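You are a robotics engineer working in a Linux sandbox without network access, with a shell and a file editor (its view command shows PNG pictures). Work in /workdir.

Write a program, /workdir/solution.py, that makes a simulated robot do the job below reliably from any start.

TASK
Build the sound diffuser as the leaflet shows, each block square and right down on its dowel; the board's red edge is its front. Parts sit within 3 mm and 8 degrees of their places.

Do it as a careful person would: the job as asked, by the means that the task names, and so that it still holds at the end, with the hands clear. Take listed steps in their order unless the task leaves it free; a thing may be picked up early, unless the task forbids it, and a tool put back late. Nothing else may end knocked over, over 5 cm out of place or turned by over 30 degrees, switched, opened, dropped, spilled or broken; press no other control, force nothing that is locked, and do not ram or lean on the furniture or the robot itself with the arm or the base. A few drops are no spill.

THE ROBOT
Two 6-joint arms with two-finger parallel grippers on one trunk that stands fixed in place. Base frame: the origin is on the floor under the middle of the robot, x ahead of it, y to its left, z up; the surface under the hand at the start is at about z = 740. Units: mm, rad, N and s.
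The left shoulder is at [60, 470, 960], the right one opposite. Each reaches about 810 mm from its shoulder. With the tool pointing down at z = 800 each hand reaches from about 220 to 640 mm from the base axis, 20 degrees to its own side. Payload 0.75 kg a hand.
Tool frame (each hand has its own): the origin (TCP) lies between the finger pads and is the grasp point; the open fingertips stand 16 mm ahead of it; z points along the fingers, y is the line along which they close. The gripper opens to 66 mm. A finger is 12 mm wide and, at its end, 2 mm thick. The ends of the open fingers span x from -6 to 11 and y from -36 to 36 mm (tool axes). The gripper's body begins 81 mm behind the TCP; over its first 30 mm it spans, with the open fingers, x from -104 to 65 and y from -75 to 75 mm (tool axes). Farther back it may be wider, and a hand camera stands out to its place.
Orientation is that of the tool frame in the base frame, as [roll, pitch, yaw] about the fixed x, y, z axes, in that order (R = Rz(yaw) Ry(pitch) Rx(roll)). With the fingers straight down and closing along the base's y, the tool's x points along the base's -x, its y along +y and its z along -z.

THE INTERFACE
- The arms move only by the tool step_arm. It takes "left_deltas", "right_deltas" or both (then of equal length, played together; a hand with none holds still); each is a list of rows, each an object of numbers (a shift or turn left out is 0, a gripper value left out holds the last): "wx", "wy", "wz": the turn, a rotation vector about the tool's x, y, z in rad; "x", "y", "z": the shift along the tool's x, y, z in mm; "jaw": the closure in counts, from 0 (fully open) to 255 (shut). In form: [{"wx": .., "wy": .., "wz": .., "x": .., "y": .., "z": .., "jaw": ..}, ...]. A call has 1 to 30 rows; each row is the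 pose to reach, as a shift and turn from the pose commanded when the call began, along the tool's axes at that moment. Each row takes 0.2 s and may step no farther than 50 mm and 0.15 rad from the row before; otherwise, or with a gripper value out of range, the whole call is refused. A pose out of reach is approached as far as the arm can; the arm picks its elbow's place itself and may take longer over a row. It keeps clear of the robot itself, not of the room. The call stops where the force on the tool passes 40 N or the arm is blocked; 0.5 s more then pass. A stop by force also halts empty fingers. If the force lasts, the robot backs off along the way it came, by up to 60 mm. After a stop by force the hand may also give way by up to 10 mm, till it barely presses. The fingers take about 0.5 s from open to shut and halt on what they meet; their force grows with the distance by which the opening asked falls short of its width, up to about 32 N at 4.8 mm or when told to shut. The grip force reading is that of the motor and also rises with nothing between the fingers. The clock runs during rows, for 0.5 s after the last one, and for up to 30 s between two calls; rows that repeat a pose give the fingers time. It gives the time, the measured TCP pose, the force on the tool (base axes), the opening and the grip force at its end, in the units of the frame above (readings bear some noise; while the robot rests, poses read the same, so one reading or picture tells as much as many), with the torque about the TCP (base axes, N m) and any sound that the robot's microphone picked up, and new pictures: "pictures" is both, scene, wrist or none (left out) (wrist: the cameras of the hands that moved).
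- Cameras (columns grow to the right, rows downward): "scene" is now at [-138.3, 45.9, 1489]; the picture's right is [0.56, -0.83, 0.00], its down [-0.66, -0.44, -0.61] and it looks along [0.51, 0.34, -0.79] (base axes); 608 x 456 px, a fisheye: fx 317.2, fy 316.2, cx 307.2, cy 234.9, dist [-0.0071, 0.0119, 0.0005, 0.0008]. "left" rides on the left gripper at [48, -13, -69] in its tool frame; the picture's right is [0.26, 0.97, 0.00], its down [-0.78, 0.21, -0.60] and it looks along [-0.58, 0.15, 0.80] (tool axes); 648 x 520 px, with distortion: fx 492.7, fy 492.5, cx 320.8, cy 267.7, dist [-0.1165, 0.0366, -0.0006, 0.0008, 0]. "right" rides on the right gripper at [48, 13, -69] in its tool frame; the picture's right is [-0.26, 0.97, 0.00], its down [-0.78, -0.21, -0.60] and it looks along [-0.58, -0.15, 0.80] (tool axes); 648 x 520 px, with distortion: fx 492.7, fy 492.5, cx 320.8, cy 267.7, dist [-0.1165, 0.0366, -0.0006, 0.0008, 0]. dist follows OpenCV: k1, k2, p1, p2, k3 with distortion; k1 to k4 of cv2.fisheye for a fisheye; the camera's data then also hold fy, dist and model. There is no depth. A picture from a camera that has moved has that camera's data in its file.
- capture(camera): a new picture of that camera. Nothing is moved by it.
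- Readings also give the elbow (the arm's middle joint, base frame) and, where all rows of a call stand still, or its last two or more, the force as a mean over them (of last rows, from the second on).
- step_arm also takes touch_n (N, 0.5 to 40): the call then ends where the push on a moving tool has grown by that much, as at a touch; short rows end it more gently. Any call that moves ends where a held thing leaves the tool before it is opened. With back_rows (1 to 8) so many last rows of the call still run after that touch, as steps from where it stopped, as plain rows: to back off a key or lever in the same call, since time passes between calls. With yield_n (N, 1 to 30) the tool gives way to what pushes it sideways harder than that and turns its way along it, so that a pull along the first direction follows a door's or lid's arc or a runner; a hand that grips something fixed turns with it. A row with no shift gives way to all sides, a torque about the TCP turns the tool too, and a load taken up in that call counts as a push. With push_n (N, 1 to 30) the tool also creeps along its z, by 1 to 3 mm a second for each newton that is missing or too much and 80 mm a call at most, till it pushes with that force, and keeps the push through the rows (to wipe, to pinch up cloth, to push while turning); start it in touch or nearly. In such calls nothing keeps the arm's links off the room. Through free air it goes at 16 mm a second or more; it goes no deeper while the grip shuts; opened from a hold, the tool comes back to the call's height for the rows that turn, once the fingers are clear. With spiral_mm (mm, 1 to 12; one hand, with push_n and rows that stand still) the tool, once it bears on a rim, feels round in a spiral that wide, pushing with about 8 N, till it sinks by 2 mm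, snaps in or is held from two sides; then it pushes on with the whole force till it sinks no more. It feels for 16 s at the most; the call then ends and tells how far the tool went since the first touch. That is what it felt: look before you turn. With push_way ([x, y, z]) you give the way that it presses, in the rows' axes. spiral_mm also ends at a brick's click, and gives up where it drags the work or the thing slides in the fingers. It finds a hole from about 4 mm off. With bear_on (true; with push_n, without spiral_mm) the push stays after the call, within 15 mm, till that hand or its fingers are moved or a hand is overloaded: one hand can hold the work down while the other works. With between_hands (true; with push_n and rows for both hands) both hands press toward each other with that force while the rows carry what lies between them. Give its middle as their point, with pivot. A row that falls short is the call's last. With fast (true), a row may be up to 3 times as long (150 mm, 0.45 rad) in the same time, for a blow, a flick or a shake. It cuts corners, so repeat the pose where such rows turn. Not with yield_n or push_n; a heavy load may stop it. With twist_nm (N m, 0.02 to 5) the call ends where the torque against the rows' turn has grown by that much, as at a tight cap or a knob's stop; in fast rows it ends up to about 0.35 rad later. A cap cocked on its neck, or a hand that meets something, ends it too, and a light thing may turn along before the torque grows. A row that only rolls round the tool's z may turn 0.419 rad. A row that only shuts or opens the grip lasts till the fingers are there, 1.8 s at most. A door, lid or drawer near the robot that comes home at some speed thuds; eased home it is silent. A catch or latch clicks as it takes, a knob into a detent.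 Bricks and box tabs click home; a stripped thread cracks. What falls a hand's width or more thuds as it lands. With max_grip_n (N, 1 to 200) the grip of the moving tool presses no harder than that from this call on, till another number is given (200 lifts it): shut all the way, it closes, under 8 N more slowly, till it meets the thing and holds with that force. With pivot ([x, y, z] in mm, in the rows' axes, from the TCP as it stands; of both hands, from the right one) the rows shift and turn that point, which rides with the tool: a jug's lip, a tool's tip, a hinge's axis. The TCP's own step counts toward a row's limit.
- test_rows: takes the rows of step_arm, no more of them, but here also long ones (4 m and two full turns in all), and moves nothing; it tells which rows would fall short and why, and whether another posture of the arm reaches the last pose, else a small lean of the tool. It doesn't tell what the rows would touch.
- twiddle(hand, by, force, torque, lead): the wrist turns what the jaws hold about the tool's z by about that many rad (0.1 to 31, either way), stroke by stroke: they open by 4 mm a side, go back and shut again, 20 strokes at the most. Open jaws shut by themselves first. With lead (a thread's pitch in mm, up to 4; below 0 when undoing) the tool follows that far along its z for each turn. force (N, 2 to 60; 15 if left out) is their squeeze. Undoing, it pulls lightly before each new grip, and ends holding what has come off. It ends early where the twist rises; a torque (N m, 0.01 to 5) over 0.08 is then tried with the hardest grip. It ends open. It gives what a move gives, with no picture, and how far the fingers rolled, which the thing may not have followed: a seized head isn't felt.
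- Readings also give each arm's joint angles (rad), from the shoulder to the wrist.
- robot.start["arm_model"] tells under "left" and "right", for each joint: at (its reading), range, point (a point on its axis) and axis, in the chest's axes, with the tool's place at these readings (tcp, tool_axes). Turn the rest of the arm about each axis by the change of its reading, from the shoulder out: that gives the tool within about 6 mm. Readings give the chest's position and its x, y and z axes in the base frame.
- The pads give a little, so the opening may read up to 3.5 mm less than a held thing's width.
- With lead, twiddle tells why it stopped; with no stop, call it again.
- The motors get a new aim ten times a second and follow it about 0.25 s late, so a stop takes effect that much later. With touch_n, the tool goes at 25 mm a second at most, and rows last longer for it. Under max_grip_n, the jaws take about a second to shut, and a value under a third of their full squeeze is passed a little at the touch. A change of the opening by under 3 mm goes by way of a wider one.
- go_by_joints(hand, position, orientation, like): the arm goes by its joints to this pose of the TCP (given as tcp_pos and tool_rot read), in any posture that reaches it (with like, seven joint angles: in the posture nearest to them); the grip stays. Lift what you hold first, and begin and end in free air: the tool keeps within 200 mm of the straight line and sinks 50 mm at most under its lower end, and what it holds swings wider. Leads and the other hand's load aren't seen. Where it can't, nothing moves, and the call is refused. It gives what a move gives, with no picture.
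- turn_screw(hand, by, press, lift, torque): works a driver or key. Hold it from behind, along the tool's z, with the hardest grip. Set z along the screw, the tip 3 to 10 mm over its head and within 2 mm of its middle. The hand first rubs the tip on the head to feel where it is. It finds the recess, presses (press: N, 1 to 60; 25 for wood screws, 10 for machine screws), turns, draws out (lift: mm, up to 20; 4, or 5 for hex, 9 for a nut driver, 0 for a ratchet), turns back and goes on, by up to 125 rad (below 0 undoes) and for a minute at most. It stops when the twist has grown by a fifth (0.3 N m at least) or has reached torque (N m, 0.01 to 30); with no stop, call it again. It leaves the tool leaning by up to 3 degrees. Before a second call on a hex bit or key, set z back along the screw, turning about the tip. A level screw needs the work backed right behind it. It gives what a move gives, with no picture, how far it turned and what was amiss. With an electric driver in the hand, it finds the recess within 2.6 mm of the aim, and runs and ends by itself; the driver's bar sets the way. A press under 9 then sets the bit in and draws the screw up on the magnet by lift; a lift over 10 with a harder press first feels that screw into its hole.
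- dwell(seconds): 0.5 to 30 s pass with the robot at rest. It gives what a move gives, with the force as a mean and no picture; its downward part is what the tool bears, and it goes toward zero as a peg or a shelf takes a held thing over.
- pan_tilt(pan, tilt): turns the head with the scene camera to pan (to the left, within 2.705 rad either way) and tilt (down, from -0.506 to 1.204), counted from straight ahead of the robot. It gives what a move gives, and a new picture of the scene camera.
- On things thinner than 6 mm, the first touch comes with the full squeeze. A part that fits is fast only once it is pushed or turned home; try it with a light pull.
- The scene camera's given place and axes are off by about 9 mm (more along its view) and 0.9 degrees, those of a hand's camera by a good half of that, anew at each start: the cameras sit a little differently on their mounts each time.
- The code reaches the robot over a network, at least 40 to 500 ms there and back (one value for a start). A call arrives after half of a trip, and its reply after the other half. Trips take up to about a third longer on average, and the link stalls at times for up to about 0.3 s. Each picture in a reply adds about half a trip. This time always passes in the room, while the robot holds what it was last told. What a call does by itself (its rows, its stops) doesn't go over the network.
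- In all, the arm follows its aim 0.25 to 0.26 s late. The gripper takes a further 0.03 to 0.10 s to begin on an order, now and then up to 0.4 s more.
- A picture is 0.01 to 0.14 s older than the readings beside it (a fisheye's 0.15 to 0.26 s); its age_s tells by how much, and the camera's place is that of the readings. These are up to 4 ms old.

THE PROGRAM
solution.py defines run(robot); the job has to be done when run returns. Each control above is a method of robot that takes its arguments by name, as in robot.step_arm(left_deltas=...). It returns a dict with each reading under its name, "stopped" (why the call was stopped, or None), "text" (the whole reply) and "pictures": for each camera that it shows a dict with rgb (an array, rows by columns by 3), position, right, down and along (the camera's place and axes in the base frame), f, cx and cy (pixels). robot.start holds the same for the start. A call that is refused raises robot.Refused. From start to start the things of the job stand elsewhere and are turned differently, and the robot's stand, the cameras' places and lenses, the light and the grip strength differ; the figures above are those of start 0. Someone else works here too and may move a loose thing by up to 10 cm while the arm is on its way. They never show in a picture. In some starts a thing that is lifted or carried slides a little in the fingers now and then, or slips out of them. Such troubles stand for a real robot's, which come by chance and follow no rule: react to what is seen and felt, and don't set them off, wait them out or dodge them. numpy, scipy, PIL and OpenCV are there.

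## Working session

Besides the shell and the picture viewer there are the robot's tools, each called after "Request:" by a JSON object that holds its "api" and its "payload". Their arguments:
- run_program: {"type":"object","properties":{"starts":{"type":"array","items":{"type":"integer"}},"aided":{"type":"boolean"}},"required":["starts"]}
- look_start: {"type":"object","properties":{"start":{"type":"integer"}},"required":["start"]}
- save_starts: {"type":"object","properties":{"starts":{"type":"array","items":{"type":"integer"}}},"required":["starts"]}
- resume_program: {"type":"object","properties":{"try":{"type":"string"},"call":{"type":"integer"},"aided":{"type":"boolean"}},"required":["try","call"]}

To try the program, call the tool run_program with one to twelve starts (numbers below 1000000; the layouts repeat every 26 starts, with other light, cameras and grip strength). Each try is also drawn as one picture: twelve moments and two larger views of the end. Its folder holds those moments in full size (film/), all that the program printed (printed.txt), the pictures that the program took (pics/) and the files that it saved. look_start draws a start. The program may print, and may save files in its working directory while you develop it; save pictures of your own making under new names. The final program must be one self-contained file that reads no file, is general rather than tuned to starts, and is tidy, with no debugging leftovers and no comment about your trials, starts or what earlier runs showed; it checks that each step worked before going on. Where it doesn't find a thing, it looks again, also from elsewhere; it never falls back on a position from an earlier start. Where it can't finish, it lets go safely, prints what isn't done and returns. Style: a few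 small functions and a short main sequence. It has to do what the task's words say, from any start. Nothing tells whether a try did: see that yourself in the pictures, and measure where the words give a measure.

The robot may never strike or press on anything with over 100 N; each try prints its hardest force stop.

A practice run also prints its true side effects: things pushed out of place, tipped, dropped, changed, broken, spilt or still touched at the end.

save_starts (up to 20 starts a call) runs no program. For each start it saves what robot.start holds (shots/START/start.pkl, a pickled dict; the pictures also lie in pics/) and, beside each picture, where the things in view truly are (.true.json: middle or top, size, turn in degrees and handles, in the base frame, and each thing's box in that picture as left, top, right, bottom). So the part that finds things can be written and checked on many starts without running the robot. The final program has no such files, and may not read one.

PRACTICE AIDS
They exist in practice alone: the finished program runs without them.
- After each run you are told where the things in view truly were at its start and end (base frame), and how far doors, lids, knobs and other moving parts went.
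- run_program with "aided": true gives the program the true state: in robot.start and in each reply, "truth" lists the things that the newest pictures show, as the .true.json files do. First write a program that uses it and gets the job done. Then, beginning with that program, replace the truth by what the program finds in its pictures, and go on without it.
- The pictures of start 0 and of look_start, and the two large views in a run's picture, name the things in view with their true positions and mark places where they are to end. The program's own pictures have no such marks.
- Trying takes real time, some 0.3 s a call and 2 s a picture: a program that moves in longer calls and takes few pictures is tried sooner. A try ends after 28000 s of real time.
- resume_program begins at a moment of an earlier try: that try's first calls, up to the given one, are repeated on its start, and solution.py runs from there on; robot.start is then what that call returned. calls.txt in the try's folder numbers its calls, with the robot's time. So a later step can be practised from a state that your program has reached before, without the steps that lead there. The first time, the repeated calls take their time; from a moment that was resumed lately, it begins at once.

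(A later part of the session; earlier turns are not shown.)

```bash
cd /workdir && cat src/a_geo.py src/b_arm.py
```

```text
"""Builds the sound diffuser: fifteen blocks, the shortest first, each onto its dowel.

Both arms first calibrate themselves on the board's dowels. The left hand sets all blocks; one
that it cannot take where it stands is first moved to a better spot. Poses are 4 x 4 matrices.
"""
import itertools

import cv2
import numpy as np
from numpy.linalg import inv, norm
from scipy import ndimage
from scipy.optimize import least_squares
from scipy.spatial.transform import Rotation

DEG = np.pi / 180
TABLE = 740.0

# The leaflet: its steps in order, and its view from above with the red edge below the last row.
HEIGHT = {"cream": 25.0, "orange": 50.0, "teal": 75.0, "brown": 100.0}
LEAFLET = (("brown", "orange", "teal", "cream"),
           ("cream", "teal", "brown", "orange"),
           ("teal", "brown", "cream", "teal"),
           (None, "cream", "orange", "brown"))
SIDE, PITCH, BOARD_SIZE, DOWEL_LENGTH = 38.0, 40.0, (180.0, 180.0, 18.0), 12.0
CELLS = [(kind, np.array([(j - 1.5) * PITCH, (1.5 - i) * PITCH, BOARD_SIZE[2]]))
         for i, row in enumerate(LEAFLET) for j, kind in enumerate(row) if kind]
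DOWEL_HEADS = np.array([place + [0, 0, DOWEL_LENGTH - 0.6] for _, place in CELLS])


class Trouble(Exception):
    """A step did not go as planned."""


# ---------------------------------------------------------------- geometry

def shift(x=0.0, y=0.0, z=0.0):
    pose = np.eye(4)
    pose[:3, 3] = x, y, z
    return pose


def turn(axis, angle):
    i, j = {"x": (1, 2), "y": (2, 0), "z": (0, 1)}[axis]
    pose = np.eye(4)
    pose[i, i] = pose[j, j] = np.cos(angle)
    pose[j, i] = np.sin(angle)
    pose[i, j] = -pose[j, i]
    return pose


def carry(pose, points):
    return np.asarray(points, float) @ pose[:3, :3].T + pose[:3, 3]


def nudge(pose, step):
    """The pose shifted by step[:3] and turned about its own origin by the vector step[3:6]."""
    moved = shift(*step[:3]) @ pose
    moved[:3, :3] = Rotation.from_rotvec(step[3:6]).as_matrix() @ pose[:3, :3]
    return moved


def gap(start, end):
    """The step that nudges start to end."""
    return np.r_[end[:3, 3] - start[:3, 3],
                 Rotation.from_matrix(end[:3, :3] @ start[:3, :3].T).as_rotvec()]


def unit(vectors):
    return vectors / np.maximum(norm(vectors, axis=-1, keepdims=True), 1e-9)


def heading(vector):
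    return np.arctan2(vector[1], vector[0])


def wrap(angle, period=2 * np.pi):
    return (angle + period / 2) % period - period / 2


def lattice(xs, ys, zs):
    return np.stack(np.meshgrid(xs, ys, zs, indexing="ij"), -1).astype(float)


class Box:
    """A block, the board or an obstacle. Its origin is the middle of its foot."""

    def __init__(self, kind, pose, size=None):
        self.kind, self.pose = kind, pose
        self.half = np.array(size or (SIDE, SIDE, HEIGHT[kind])) / 2

    @property
    def frame(self):
        return self.pose @ shift(z=self.half[2])

    @property
    def middle(self):
        return self.frame[:3, 3]

    @property
    def top(self):
        return self.middle[2] + abs(self.pose[2, :3]) @ self.half

    @property
    def upright(self):
        return self.pose[2, 2] > 0.99

    def distance(self, points):
        beyond = abs((points - self.middle) @ self.pose[:3, :3]) - self.half
        return norm(np.maximum(beyond, 0), axis=-1) + np.minimum(beyond.max(-1), 0)

    def hides(self, eye, points, margin=0.0):
        start = (eye - self.middle) @ self.pose[:3, :3]
        ray = (points - eye) @ self.pose[:3, :3] + 1e-9
        a, b = (-self.half - margin - start) / ray, (self.half + margin - start) / ray
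        enter, leave = np.minimum(a, b).max(-1), np.maximum(a, b).min(-1)
        return (enter < leave) & (enter < 1) & (leave > 0)


# ---------------------------------------------------------------- arms

UPPER_ARM, FOREARM, HAND, REACH = (60.0, 0.0, 300.0), 300.0, 200.0, 601.5
JOINT_RANGE = np.array([[-3.0, -1.7, 0.3, -2.9, 0.15, -2.95], [3.0, 1.19, 3.0, 2.9, 2.12, 2.95]])
LIGHT_JOINTS = [0, 3, 4, 5]
# How far the joints trail their command, for a rising and for a sinking hand.
LAG_RISING = np.array([0, 0.038, 0.012, 0, 0, 0])
LAG_SINKING = np.array([0, 0.007, 0.001, 0, 0, 0])
PINCH = shift(3.5, 0, 14)
WIDE_OPEN = 66.0
# A finger's outline for shut jaws: outer edge, tip, inner edge.
FINGER_EDGES = np.array([[(14.63, 15.0, -15), (8.31, 2.39, 15.45)],
                         [(7.5, -0.31, 15.45), (-0.4, -0.31, 15.45)],
                         [(-1.32, -0.31, 15.45), (-18.25, 4.25, -33.3)]])
# Spread of an arm's errors: camera mount, joint zeros, sag under load, footing.
ERROR_SPREAD = np.r_[[6] * 3, [0.5 * DEG] * 3, [2 * DEG] * 6, [0.3 * DEG] * 4, 3, 3, 1.5]


def pointing(yaw, tilt):
    """Fingers down, then tilted outward along the heading yaw."""
    return turn("z", yaw) @ turn("y", np.pi - tilt)


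def finger_edges(width):
    return np.array([(FINGER_EDGES + [0, width / 2, 0]) * [1, side, 1] for side in (1, -1)])


class Chain:
    """The kinematics of one arm, with what is known of its errors."""

    def __init__(self, name):
        self.name, self.sign = name, {"left": -1, "right": 1}[name]
        self.shoulder = np.array([60.0, -470.0 * self.sign, 960.0])
        self.errors = np.zeros(len(ERROR_SPREAD))
        along = unit(np.array([-0.5765, -0.1527 * self.sign, 0.8027]))
        right = unit(np.cross(along, [0, 0, 1]))
        self.bracket = shift(47.8, 12.66 * self.sign, -69.2)
        self.bracket[:3, :3] = np.c_[right, np.cross(along, right), along]

    @property
    def mount(self):
        return nudge(self.bracket, self.errors)

    def links(self, joints):
        """The frames of the six joints and of the tool."""
        offsets = (self.shoulder, (), UPPER_ARM, (0, 0, FOREARM), (), ())
        frames = [np.eye(4)]
        for offset, axis, angle in zip(offsets, "zyyzyz", joints):
            angle *= self.sign if axis == "z" else 1
            frames.append(frames[-1] @ shift(*offset) @ turn(axis, angle))
        return frames[1:] + [frames[-1] @ shift(z=HAND)]

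    def forward(self, joints):
        return self.links(joints)[-1]

    def jacobian(self, links, point):
        axes = np.array([link[:3, 2] * self.sign if axis == "z" else link[:3, 1]
                         for link, axis in zip(links, "zyyzyz")])
        return np.c_[np.cross(axes, point - np.array(links)[:6, :3, 3]), axes].T

    def wrist(self, pose):
        return pose[:3, 3] - HAND * pose[:3, 2] - self.shoulder - self.errors[16:]

    def inverse(self, pose):
        wrist, upper = self.wrist(pose), norm(UPPER_ARM)
        crook = np.arctan2(UPPER_ARM[0], UPPER_ARM[2])
        span = min(norm(wrist), REACH + 1)
        bend = np.arccos((span ** 2 - upper ** 2 - FOREARM ** 2) / (2 * upper * FOREARM))
        lift = (np.arctan2(norm(wrist[:2]), wrist[2])
                - np.arctan2(FOREARM * np.sin(bend), upper + FOREARM * np.cos(bend)))
        rest = (turn("z", heading(wrist)) @ turn("y", lift + bend)).T @ pose
        return np.array([self.sign * heading(wrist), lift - crook, bend + crook,
                         self.sign * heading(rest[:2, 2]), np.arccos(np.clip(rest[2, 2], -1, 1)),
                         self.sign * np.arctan2(rest[2, 1], -rest[2, 0])])

    def reaches(self, pose, spare=0.0):
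        if norm(self.wrist(pose)) > REACH - spare:
            return False
        joints = self.inverse(pose) - self.errors[6:12]
        return bool(np.all((joints > JOINT_RANGE[0]) & (joints < JOINT_RANGE[1])))

    def leaned(self, pose):
        """The pose, leaned toward the shoulder as far as it takes to reach it."""
        axis = unit(np.cross(pose[:3, 2], pose[:3, 3] - self.shoulder))
        for angle in np.arange(0, 60, 0.5) * DEG:
            leaning = nudge(pose, np.r_[0, 0, 0, axis * angle])
            if norm(self.wrist(leaning)) <= REACH:
                return leaning
        raise Trouble("a place is out of reach")

    def misreading(self, joints):
        """How far the joints truly stand from their readings."""
        links = self.links(joints)
        masses = ((1, 0.8, carry(links[1], (42, 0, 210))), (2, 0.75, carry(links[2], (0, 0, 180))),
                  (4, 0.75, carry(links[5], (-8, 0, 85))))
        load = sum(-0.0098 * mass * self.jacobian(links, middle)[2] * (np.arange(6) <= last)
                   for last, mass, middle in masses)
        return self.errors[6:12] + np.r_[0, self.errors[12:16], 0] * load

    def corrected(self, read_pose, joints):
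        """Where the tool truly is at these readings."""
        true = self.forward(joints + self.misreading(joints))
        return shift(*self.errors[16:]) @ true @ inv(self.forward(joints)) @ read_pose

    def aim(self, pose):
        """The joint readings at which the tool truly has this pose."""
        joints = self.inverse(self.leaned(pose))
        return joints - self.misreading(joints)


class Arm(Chain):
    """One arm with its gripper and its camera."""

    def __init__(self, robot, name):
        super().__init__(name)
        self.robot, self.reply = robot, robot.start
        self.rest = shift(310, -300 * self.sign, 1020) @ pointing(0, 0)
        self.lag, self.order, self.goal = LAG_RISING, None, None

    def read(self, what):
        return np.array(self.reply[f"{self.name}_{what}"], float)

    def readings(self):
        pose = shift(*self.read("tcp_pos"))
        pose[:3, :3] = Rotation.from_euler("xyz", self.read("tool_rot")).as_matrix()
        return pose, np.delete(self.read("joint angles"), 2)

    @property
    def pose(self):
        return self.corrected(*self.readings())

    def restart(self, pose):
        """Goes to a pose in free air by an absolute command, on which later rows build."""
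        order = self.aim(pose) - LAG_RISING
        target = self.forward(order)
        self.reply = self.robot.go_by_joints(
            hand=self.name, position=target[:3, 3].tolist(), like=np.insert(order, 2, 0).tolist(),
            orientation=Rotation.from_matrix(target[:3, :3]).as_euler("xyz").tolist())
        self.lag, self.order, self.goal = LAG_RISING, order, pose

    def send(self, orders, **extra):
        """Plays joint commands as rows."""
        for first in range(0, len(orders), 30):
            part, back = orders[first:first + 30], inv(self.forward(self.order))
            rows = [dict(zip(("x", "y", "z", "wx", "wy", "wz"),
                             gap(np.eye(4), back @ self.forward(order)).tolist()), **extra)
                    for order in part]
            self.reply = self.robot.step_arm(**{f"{self.name}_deltas": rows})
            self.order = part[-1]
            if self.reply["stopped"] or "out of reach" in self.reply["text"]:
                self.order = None
                raise Trouble(f"the {self.name} arm stopped: {self.reply['stopped'] or 'no reach'}")

    def follow(self, poses, lag=None, stride=30.0):
        """Moves through the poses, by at most stride mm a row."""
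        self.lag = self.lag if lag is None else lag
        orders = [self.order]
        for pose in poses:
            start, end = orders[-1], self.aim(pose) - self.lag
            for count in itertools.count(1):
                part = np.linspace(start, end, count + 1)
                frames = [self.forward(order) for order in part]
                steps = np.array([gap(a, b) for a, b in zip(frames, frames[1:])])
                if np.all(norm(steps.reshape(-1, 2, 3), axis=2) < [stride, 0.14]):
                    break
            orders += list(part[1:])
        self.goal = poses[-1]
        self.send(orders[1:] + orders[-1:])

    def travel(self, pose, height):
        """Rises to the height, crosses over and comes down to the pose."""
        ends = [shift(z=max(0, height - end[2, 3])) @ end for end in (self.goal, pose)]
        joints = np.linspace(*[self.inverse(self.leaned(end)) for end in ends], 7)[1:-1]
        across = [shift(*self.errors[16:]) @ self.forward(each) for each in joints]
        across = [shift(z=max(0, height - each[2, 3])) @ each for each in across]
        self.follow(line(self.goal, ends[0]) + across + line(ends[1], pose), LAG_RISING)

    def open(self, width):
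        self.send([self.order] * 4, jaw=int(np.interp(width, (0, 38, 50, 66), (255, 110, 60, 0))))

    def look(self):
        self.reply = self.robot.dwell(seconds=0.5)
        picture = self.robot.capture(camera=self.name)["pictures"][self.name]
        return View(self, picture)


def line(start, end):
    step = gap(start, end)
    return [nudge(start, step * part) for part in np.linspace(0, 1, int(norm(step[:3]) / 25) + 2)]
```

```bash
cd /workdir && cat src/c_view.py src/z_main.py
```

```text
# ---------------------------------------------------------------- pictures

WORK_AREA = ((230.0, 780.0), (-270.0, 450.0))


class Picture:
    """A picture with its lens and the camera's pose."""

    def __init__(self, picture):
        self.rgb = np.asarray(picture["rgb"], np.float32)
        self.lens = picture
        self.pose = shift(*picture["position"])
        self.pose[:3, :3] = np.c_[picture["right"], picture["down"], picture["along"]]
        self.clear = np.pad(np.ones(np.subtract(self.rgb.shape[:2], 8), np.float32), 4)

    @property
    def eye(self):
        return self.pose[:3, 3]

    def project(self, points, pose=None):
        local = carry(inv(self.pose if pose is None else pose), points)
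        flat = local[..., :2] / np.maximum(local[..., 2:], 1)
        radius, k = norm(flat, axis=-1, keepdims=True) + 1e-9, self.lens["dist"]
        if self.lens["model"] == "fisheye":
            angle = np.arctan(radius)
            flat = flat / radius * angle * np.polyval(np.r_[k[::-1], 1], angle ** 2)
        else:
            square, skew = np.minimum(radius, 1.5) ** 2, np.array([k[3], k[2]])
            flat = (flat * (np.polyval([k[4], k[1], k[0], 1], square) + 2 * (flat @ skew)[..., None])
                    + square * skew)
        return flat * [self.lens["f"], self.lens["fy"]] + [self.lens["cx"], self.lens["cy"]]

    def at(self, image, points):
        return pixels(image, self.project(points))

    def shows(self, points, boxes=(), margin=1.5):
        seen = self.at(self.clear, points) > 0.99
        for box in boxes:
            seen &= ~box.hides(self.eye, points, margin)
        return seen


class View(Picture):
    """A picture from a hand's camera."""

    def __init__(self, arm, picture):
        super().__init__(picture)
        self.arm, self.readings, self.width = arm, arm.readings(), arm.read("width")
        self.frame = self.clear
        self.locate()

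    def locate(self):
        """Places the camera and masks the fingers by the arm's calibration."""
        self.pose = self.arm.corrected(*self.readings) @ self.arm.mount
        self.clear = self.frame.copy()
        for outer, _, inner in self.project(finger_edges(self.width), self.arm.mount):
            wedge = np.int32([outer[1] + 900 * unit(outer[0] - outer[1]), outer[1], inner[0],
                              inner[0] + 900 * unit(inner[1] - inner[0])])
            cv2.fillPoly(self.clear, [wedge], 0)
            cv2.polylines(self.clear, [wedge], False, 0, 12)


def pixels(image, places):
    """The image's values at pixel places of any shape; zero outside of it."""
    flat = np.clip(places.reshape(-1, 2), -9, 9999).astype(np.float32)
    rows = np.pad(flat, ((0, 512 - len(flat) % 512), (0, 0))).reshape(-1, 512, 2)
    values = cv2.remap(image, rows, None, cv2.INTER_LINEAR).reshape((-1,) + image.shape[2:])
    return values[:len(flat)].reshape(places.shape[:-1] + image.shape[2:])


def plane(z, step):
    return lattice(*(np.arange(*span, step) for span in WORK_AREA), [z])[:, :, 0]


def along_edges(edges, count):
    """Points spread along each edge, with the edge's direction at each."""
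    part = ((np.arange(count) + 0.5) / count)[:, None]
    points = edges[:, None, 0] * (1 - part) + edges[:, None, 1] * part
    return points.reshape(-1, 3), np.repeat(unit(edges[:, 1] - edges[:, 0]), count, 0)


def find_edges(rgb, places, ways, span):
    """Seeks an edge beside each pixel place. Gives its normal, its offset and its contrast."""
    normals, offsets = ways[:, ::-1] * [-1, 1], np.arange(-span - 4, span + 4.1, 0.5)
    grid = (places[:, None, None] + offsets[:, None, None] * normals[:, None, None]
            + np.arange(-4, 5)[:, None] * ways[:, None, None])
    profile = pixels(rgb, np.clip(grid, 0, np.subtract(rgb.shape[1::-1], 1))).mean(2)
    slope = (ndimage.gaussian_filter1d(profile, 2, axis=1, order=1)
             / (ndimage.gaussian_filter1d(profile, 12, axis=1) + 6))
    shade = slope.mean(2)
    contrast = 7 * np.sqrt(shade ** 2 + 4 * ((slope - shade[..., None]) ** 2).sum(2))
    peaks = (contrast == ndimage.maximum_filter1d(contrast, 3, axis=1)) & (abs(offsets) <= span)
    best = np.maximum((contrast * peaks / (1 + (offsets / span) ** 2)).argmax(1), 1)
    rows = np.arange(len(best))
    before, here, after = (contrast[rows, best + k] for k in (-1, 0, 1))
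    fine = np.clip((before - after) / np.minimum(before - 2 * here + after, -1e-9), -1, 1) / 4
    return normals, offsets[best] + fine, here * peaks[rows, best]


def dowel_heads(picture, guesses, span):
    """Centres each guess on a bright disc within span. Gives the points and which were found."""
    bright = picture.rgb @ np.float32([0.6, 1, -0.6]) + 6
    ticks = np.arange(-span - 7, span + 7.1, 0.5)
    patch = lattice(ticks, ticks, [0])[:, :, 0]
    values = ndimage.gaussian_filter(picture.at(bright, guesses[:, None, None] + patch), (0, 4, 4))
    values *= norm(patch, axis=2) <= span
    points = guesses + patch.reshape(-1, 3)[values.reshape(len(guesses), -1).argmax(1)]
    patch = patch[norm(patch, axis=2) < 7]
    radius = norm(patch, axis=1)
    for _ in range(3):
        values = picture.at(bright, points[:, None] + patch)
        values /= np.maximum(np.median(values[:, radius < 2], axis=1, keepdims=True), 1)
        weights = np.clip((values - 0.55) / 0.15, 0, 1) * (radius < 5.5)
        points = points + weights @ patch / np.maximum(weights.sum(1, keepdims=True), 1)
    area = weights.sum(1) / 4
    return points, (area > 28) & (area < 64)


def find_board(picture):
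    """The board's pose and its dowels' heads, by the dowels' pattern and the red edge, or None."""
    grid = plane(TABLE + DOWEL_HEADS[0, 2], 2)
    bright = np.log(picture.at(picture.rgb @ np.float32([0.6, 1, -0.6]), grid).clip(0) + 12)
    ring = abs(np.hypot(*np.mgrid[-5:6, -5:6]) - 4.5) < 0.5
    spots = ndimage.gaussian_filter(bright, 0.8) - ndimage.percentile_filter(bright, 85, footprint=ring)
    heads = grid[(spots == ndimage.maximum_filter(spots, 9)) & (spots > 0.15) & picture.shows(grid)]
    strip = lattice(np.arange(-70, 71, 20), np.arange(-95, -74, 2), [BOARD_SIZE[2]])[:, :, 0]
    best, most = None, 8
    for a, b in itertools.permutations(heads, 2):
        if abs(norm(b - a) - 2 * PITCH) > 9:
            continue
        for dowel in DOWEL_HEADS[[0, 1, 4, 5, 8, 9, 12]]:
            pose = shift(*a) @ turn("z", heading(b - a)) @ shift(*-dowel)
            apart = norm(carry(pose, DOWEL_HEADS)[:, None] - heads, axis=2)
            score = np.clip(1 - (apart.min(1) / 14) ** 2, 0, 1).sum()
            if score > most:
                rgb = picture.at(picture.rgb, carry(pose, strip)) + 5
                if np.sum((rgb[..., 0] / rgb[..., 1]).max(1) > 1.6) >= 4:
                    best, most = (pose, heads[apart.argmin(1)], apart.min(1) < 12), score
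    return best


# ---------------------------------------------------------------- calibration

def sight_board(view):
    """The camera's pose in the board's frame, if nearly all dowels are in the picture."""
    found = find_board(view)
    if found is None or found[2].sum() < 13:
        return None
    heads, good = dowel_heads(view, found[1], 2)
    good &= found[2]
    if good.sum() < 10:
        return None
    guess, seen = inv(found[0]) @ view.pose, view.project(heads[good])
    fit = least_squares(lambda step: (view.project(DOWEL_HEADS[good], nudge(guess, step)) - seen).ravel(),
                        np.zeros(6), loss="soft_l1", f_scale=0.2, x_scale=[1] * 3 + [0.003] * 3)
    return nudge(guess, fit.x) if np.median(abs(fit.fun)) < 0.3 else None


def sight_fingers(views):
    """Finds the open fingers, which stay put from view to view. Gives a measure of a mount's misfit."""
    view, rgb = views[0], np.mean([view.rgb for view in views], axis=0)
    points, ways = along_edges(finger_edges(WIDE_OPEN).reshape(-1, 2, 3), 10)
    slope = ndimage.gaussian_gradient_magnitude(np.log(rgb.sum(2) + 20), 3)
    ticks = np.arange(-18, 18.1, 1.2)
    shifts = lattice(ticks, ticks, ticks).reshape(-1, 1, 3)
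    score = np.sqrt(pixels(slope, view.project(points - shifts, view.arm.bracket))).sum(1)
    mount = shift(*shifts[score.argmax(), 0]) @ view.arm.bracket

    def misfit(trial):
        return ((view.project(points, trial) - places) * normals).sum(1)[good] - offsets[good]

    for span in (10, 5, 3):
        places = view.project(points, mount)
        normals, offsets, contrast = find_edges(
            rgb, places, unit(view.project(points + 0.1 * ways, mount) - places), span)
        good = (contrast > 0.15) & (pixels(view.frame, places) > 0.99)
        mount = shift(*least_squares(lambda step: misfit(shift(*step) @ mount), np.zeros(3),
                                     loss="soft_l1").x) @ mount
    return misfit


def calibrate(arms, views, board_pose):
    """Fits both arms' errors and the board's pose to the views. Gives the board."""
    sights = [(view, view.sight) for view in views if view.sight is not None]
    fingers = [sight_fingers([view for view in views if view.arm is arm]) for arm in arms]
    spread = np.r_[np.tile(ERROR_SPREAD, len(arms)), 50, 50, 0.2]
    heads = shift(z=DOWEL_HEADS[0, 2])

    def adopt(values):
        for arm, errors in zip(arms, np.split((values * spread)[:-3], len(arms))):
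            arm.errors = errors
        x, y, yaw = (values * spread)[-3:]
        return nudge(board_pose, [x, y, 0, 0, 0, yaw])

    def misfit(values):
        board = adopt(values)
        parts = [gap(board @ heads, view.arm.corrected(*view.readings) @ view.arm.mount @ inv(sight) @ heads)
                 / np.repeat([0.3, 0.08 * DEG], 3) for view, sight in sights]
        return np.concatenate(parts + [measure(arm.mount) for arm, measure in zip(arms, fingers)] + [values])

    fit = least_squares(misfit, np.zeros(len(spread)), loss="soft_l1", f_scale=2.5, max_nfev=25, ftol=1e-4)
    board = Box("board", adopt(fit.x), BOARD_SIZE)
    for view in views:
        view.locate()
    note("calibrated", len(sights), len(views), fit.nfev, np.round(fit.fun[:6 * len(sights)].reshape(-1, 6).std(0), 2), np.round(np.median(abs(fit.fun[6 * len(sights):-len(spread)])), 2), np.round(fit.x, 1), board.middle, heading(board.pose[:, 0]) / DEG)
    return board


def viewpoint(arm, point, swing, tilt, distance):
    """A tool pose from which the point shows between the fingertips, or None."""
    pose = pointing(heading(point - arm.shoulder) + arm.sign * swing * DEG, tilt * DEG)
    sight = pose[:3, :3] @ unit(PINCH[:3, 3] - arm.bracket[:3, 3])
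    for farther in range(0, 160, 20):
        tool = shift(*point - sight * (distance + farther)) @ pose @ inv(PINCH)
        if tool[2, 3] > TABLE + 165 and arm.reaches(tool, 3) and tool[0, 3] > 240:
            return tool
    return None


BOARD_VIEWS = ((40, 0, 200), (40, 30, 200), (85, 12, 200), (120, -10, 200), (20, 15, 160), (0, -15, 200), (0, 35, 240), (0, 0, 300),
               (-20, 10, 160), (-50, 25, 200), (-50, 0, 180), (-90, 5, 200), (-130, -15, 220), (-160, -30, 260))
SURVEY = {"left": ((380, 290), (380, 100), (560, 60), (690, 150), (640, 320), (520, 290)),
          "right": ((360, -110), (380, 30), (520, -10), (660, 0), (640, -140), (500, -130))}


def run(robot):
    arms = [Arm(robot, "left"), Arm(robot, "right")]
    for arm in arms:
        arm.restart(arm.rest)
    found = find_board(Picture(robot.pan_tilt(pan=0.15, tilt=0.85)["pictures"]["scene"]))
    note("scene", found[0][:3, 3], heading(found[0][:, 0]) / DEG, found[2].sum())
    middle = carry(found[0], (0, 0, 25))
    views = []
    for arm in arms:
        poses = [viewpoint(arm, middle, -s * (1 if arm.name == "left" else -1), t, d) for s, t, d in BOARD_VIEWS]
        for x, y in SURVEY[arm.name]:
            for swing in (-35, 35):
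                poses.append(next((p for t in range(-15, 30, 5) if (p := viewpoint(arm, np.array([x, y, TABLE + 40]), swing, t, 260)) is not None), None))
        note([p is not None for p in poses])
        for pose in poses:
            if pose is not None:
                arm.travel(pose, TABLE + 170)
                views.append(arm.look())
                views[-1].sight = sight_board(views[-1])
                note(arm.name, np.round(pose[:3, 3]), np.round(gap(pose, arm.pose)[:3]), views[-1].sight is not None)
        arm.travel(arm.rest, TABLE + 170)
    board = calibrate(arms, views, found[0])
    keep("survey", (arms, views, board))
```

```bash
cd /workdir && cat lay.py reach.py mont.py; ls runs runs/007_start13 runs/007_start13/pics | head -40; cat runs/007_start13/out.txt; ls shots/0 shots/0/pics; head -c 1500 shots/0/pics/*scene*.true.json
```

```text
import json,cv2,numpy as np
S=[s for s in range(26) if s!=23]
col={'short cream block':(150,220,240),'orange block':(0,120,255),'teal block':(160,150,0),'tall brown block':(30,50,100)}
ims=[]
for s in S:
    T={}
    for c in ['scene','left','right']:
        for t in json.load(open(f'shots/{s}/pics/000_{c}.true.json'))['things']:
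            T[(t['name'],tuple(t['centre']))]=t
    im=np.full((360,400,3),255,np.uint8)
    f=lambda p:(int(200-(p[1]-130)*0.55),int(360-(p[0]-200)*0.55))
    from collections import Counter
    print(s,dict(Counter(k[0] for k in T)),[ (t['centre'],t['yaw'],t['size']) for t in T.values() if 'board' in t['name']], set(tuple(t['size']) for t in T.values()))
    for t in T.values():
        a=np.radians(t['yaw']);R=np.array([[np.cos(a),-np.sin(a)],[np.sin(a),np.cos(a)]])
        P=[f(np.array(t['centre'][:2])+R@(np.array(q)*t['size'][:2])/2) for q in [(1,1),(1,-1),(-1,-1),(-1,1)]]
        cv2.fillPoly(im,[np.array(P)],col.get(t['name'],(90,90,90)))
        if 'board' in t['name']: cv2.line(im,P[1],P[2],(0,0,255),3)
    for sh in [(60,470),(60,-470)]:
        cv2.circle(im,f(sh),int(600*.55),(0,200,0),1)
    cv2.putText(im,str(s),(10,30),0,1,(0,0,0),2); cv2.rectangle(im,(0,0),(399,359),(0,0,0))
    ims.append(im)
cv2.imwrite('v/lay.png',np.vstack([np.hstack(ims[i:i+5]) for i in range(0,25,5)]))
from kin import *
import pickle,json
st,log=pickle.load(open('runs/003_start0/log.pkl','rb'))
for l in log[:12:3]:
  for h in ('left','right'):
    r=l['r'];p,R=fk(h,joints(r,h));p2,R2=pose(r,h)
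    q=ik(h,p2,R2)
    print(np.round(p-p2,1),np.round(Ro.from_matrix(R@R2.T).magnitude(),3),None if q is None else np.round(q-joints(r,h),3))
for h in ('left','right'):
    c=st['pictures'][h];p,R=pose(st,h);print(R.T@(c['position']-p),R.T@c['right'],R.T@c['down'],R.T@c['along'])
PLAN=['BOTC','CTBO','TBCT','-COB'];H=dict(C=25,O=50,T=75,B=100)
def mint(h,p,yaw,sg,lift=40):
    best=99
    for k in range(4):
        for t in range(0,80,2):
            if all(ik(h,np.array(p)+[0,0,dz],tool(yaw+90*k,sg*t)) is not None for dz in (0,lift)): best=min(best,t);break
    return best
for s in range(26):
    if s==23: continue
    T={}
    for c in ['scene','left','right']:
        for t in json.load(open(f'shots/{s}/pics/000_{c}.true.json'))['things']: T[(t['name'],tuple(t['centre']))]=t
    b=[t for t in T.values() if 'board' in t['name']][0]
    cells={k:[] for k in 'COTB'};bl={k:[] for k in 'COTB'}
    for i,row in enumerate(PLAN):
        for j,k in enumerate(row):
            if k=='-':continue
            p=np.array([*b['centre'][:2],752+H[k]-4])+rz(np.radians(b['yaw']))@[(j-1.5)*40,(1.5-i)*40,0]
            cells[k].append(mint('left',p,b['yaw'],1))
    for t in T.values():
        if t is b: continue
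        k={25:'C',50:'O',75:'T',100:'B'}[t['size'][2]];p=[*t['centre'][:2],740+H[k]-4]
        l=mint('left',p,t['yaw'],1)
        bl[k].append(str(l)+('' if l<16 else '/%d'%mint('right',p,t['yaw'],1)))
    print(s,' | '.join(k+' '+','.join(map(str,sorted(cells[k])))+' <- '+' '.join(bl[k]) for k in 'COTB'))
import sys,cv2,numpy as np
# usage: mont.py out cols scale files...
out,cols,sc=sys.argv[1],int(sys.argv[2]),float(sys.argv[3])
ims=[]
for f in sys.argv[4:]:
    im=cv2.imread(f)
    if 'left' in f or 'right' in f: im=im[::-1,::-1]
    im=cv2.resize(im,(int(648*sc),int(520*sc)),interpolation=cv2.INTER_AREA if sc<1 else cv2.INTER_CUBIC)
    cv2.putText(im,f.split('/')[-1][:-4],(5,15),0,.5,(0,255,0),1)
    ims.append(im)
while len(ims)%cols: ims.append(ims[0]*0)
cv2.imwrite(out,np.vstack([np.hstack(ims[i:i+cols]) for i in range(0,len(ims),cols)]))
runs:
003_start0
004_start13
004_start7
004_start8
005_start8
006_start8
007_start13

runs/007_start13:
calls.txt
film
film.png
keep.pkl
main_used.py
out.txt
pics
printed.txt
rec.pkl
solution.py

runs/007_start13/pics:
000_left.json
000_left.png
000_right.json
000_right.png
000_scene.json
000_scene.png
003_scene.json
003_scene.png
006_left.json
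006_left.png
010_left.json
010_left.png
014_left.json
014_left.png
018_left.json
018_left.png
021_left.json
021_left.png
[3 4s] scene [516. 130. 740.] -90.0 15
[3 4s] [True, True, False, False, True, False, True, True, True, True, True, True, True, True, True, True, True, True, True, True, True, True, True, True, True, True]
[6 9s] left [428.  98. 954.] [ 1. -0. 17.] True
[9 12s] left [296.  83. 915.] [ 1. -3.  2.] True
[12 16s] left [392. 142. 910.] [-0. -0.  1.] True
[15 20s] left [276. 259. 913.] [ 3. -3.  8.] True
[18 25s] left [ 383.  179. 1041.] [-2.  1. 15.] True
[21 29s] left [436. 208. 920.] [ 3. -3. 19.] True
[24 33s] left [477. 305. 910.] [ 5. -1. 19.] True
[27 36s] left [487. 209. 936.] [ 2. -0. 17.] True
[30 40s] left [558. 231. 945.] [ 0. -2. 17.] True
[33 44s] left [550. 168. 990.] [-0.  0. -6.] True
[36 48s] left [ 508.  169. 1033.] [ 2. -1.  1.] True
[40 58s] left [ 333.  251. 1044.] [ 2. -2.  4.] False
[43 62s] left [ 327.  321. 1044.] [ 2. -1.  5.] True
[46 68s] left [ 322.   79. 1044.] [ 1.  3. 15.] True
[49 73s] left [ 340.  147. 1044.] [ 1. -1.  1.] False
[52 78s] left [400.  37. 997.] [-0.  3. 17.] True
[55 83s] left [ 495.  164. 1021.] [-2. -1. 18.] False
[58 88s] left [504.  89. 967.] [ 0.  0. 19.] False
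[61 93s] left [585. 273. 997.] [ 1. -1. -3.] False
[64 98s] left [ 542.  246. 1021.] [ 1.  0. -0.] False
[67 103s] left [ 551.  371. 1031.] [ 2. -2. -1.] False
[70 108s] left [ 478.  244. 1044.] [1. 1. 5.] False
[73 113s] left [ 463.  313. 1044.] [ 2. -1.  1.] True
[74 117s] [False, True, False, False, True, False, True, False, False, False, False, False, False, False, True, True, True, True, True, True, True, True, True, True, True, True]
[77 122s] right [492. -94. 915.] [-1.  0. 17.] False
[80 126s] right [450.   8. 924.] [ 1.  0. 19.] True
[83 130s] right [321. -61. 913.] [3. 2. 4.] True
[86 136s] right [ 302.  -90. 1044.] [-2. -2. 15.] False
[89 141s] right [ 321. -158. 1044.] [1. 2. 2.] True
[92 146s] right [ 258.   17. 1021.] [-0. -4. 17.] True
[95 151s] right [ 349.  -67. 1031.] [-0.  2. -1.] False
[98 156s] right [359.  -3. 997.] [-0. -1. 17.] False
[101 161s] right [ 465. -120. 1021.] [-2. -0. 16.] True
[104 166s] right [434.  25. 961.] [ 1. -0. 19.] False
[107 171s] right [ 563. -183. 1012.] [ 1.  1. -5.] False
[110 176s] right [486. -91. 997.] [ 1. -0.  7.] False
[113 181s] right [ 550. -250. 1010.] [ 2.  1. -3.] False
[116 186s] right [ 402. -100. 1031.] [ 2. -0. -4.] False
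[119 191s] right [ 445. -190. 1038.] [ 1.  3. -1.] True
[120 195s] calibrated 21 38 20 [0.69 0.82 1.   0.87 1.01 0.76] 0.07 [ 0.5  0.8 -1.2  0.3  1.2  1.   0.5  0.1 -0.1 -1.2 -1.1 -0.6 -0.   0.1  1.1  0.  -0.1  0.4  0.5  0.1  0.2  0.  -0.5 -1.   0.3 -0.5  0.   0.3  1.5 -0.4  0.5  0.  -0.9  0.5 -0.   0.1 -0.4  1.3  0.4  0.  -0. ] [536.12 131.13 749.  ] -90.1470892013979
[120 195s] real 170 cpu 16
shots/0:
pics
start.pkl

shots/0/pics:
000_left.json
000_left.png
000_left.true.json
000_right.json
000_right.png
000_right.true.json
000_scene.json
000_scene.png
000_scene.true.json
{"time_s": 0.0, "things": [{"name": "dowelled board", "centre": [552.0, 134.0, 755.0], "size": [180.0, 180.0, 30.0], "yaw": -87.0, "tilt": 0, "foot_top_z": [740.0, 770.0], "box": [366, 189, 437, 253]}, {"name": "short cream block", "centre": [404.0, 267.0, 752.0], "size": [38.0, 38.0, 25.0], "yaw": 38.0, "tilt": 0, "foot_top_z": [740.0, 765.0], "box": [335, 224, 351, 241]}, {"name": "short cream block", "centre": [360.0, -19.0, 752.0], "size": [38.0, 38.0, 25.0], "yaw": -31.0, "tilt": 0, "foot_top_z": [740.0, 765.0], "box": [417, 278, 438, 299]}, {"name": "short cream block", "centre": [353.0, -86.0, 752.0], "size": [38.0, 38.0, 25.0], "yaw": -87.0, "tilt": 0, "foot_top_z": [740.0, 765.0], "box": [438, 290, 457, 313]}, {"name": "short cream block", "centre": [426.0, 342.0, 752.0], "size": [38.0, 38.0, 25.0], "yaw": -115.0, "tilt": 0, "foot_top_z": [740.0, 765.0], "box": [317, 208, 334, 225]}, {"name": "teal block", "centre": [475.0, 273.0, 777.0], "size": [38.0, 38.0, 75.0], "yaw": -75.0, "tilt": 0, "foot_top_z": [740.0, 815.0], "box": [345, 196, 363, 224]}, {"name": "teal block", "centre": [383.0, 84.0, 777.0], "size": [38.0, 38.0, 75.0], "yaw": -94.0, "tilt": 0, "foot_top_z": [740.0, 815.0], "box":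 [387, 244, 412, 276]}, {"name": "orange block", "centre": [474.0, -31.0, 765.0], "size": [38.0, 38.0, 50.0], "yaw": -119.0, "tilt": 0, "foot_top_z": [740.0, 790.0], "box": [434, 245, 456, 269]}, {"name": "teal block", "centre": [591.0, 336.0, 777.0], "size": [38.0, 38.0, 75.0], "
```

```bash
cd /workdir && python3 lay.py >/dev/null; python3 mont.py v/m.png 6 0.42 $(ls runs/007_start13/pics/*_left.png runs/007_start13/pics/*_right.png | grep -v 000_ | sort | tail -n +9)
```

```text
(no output)
```

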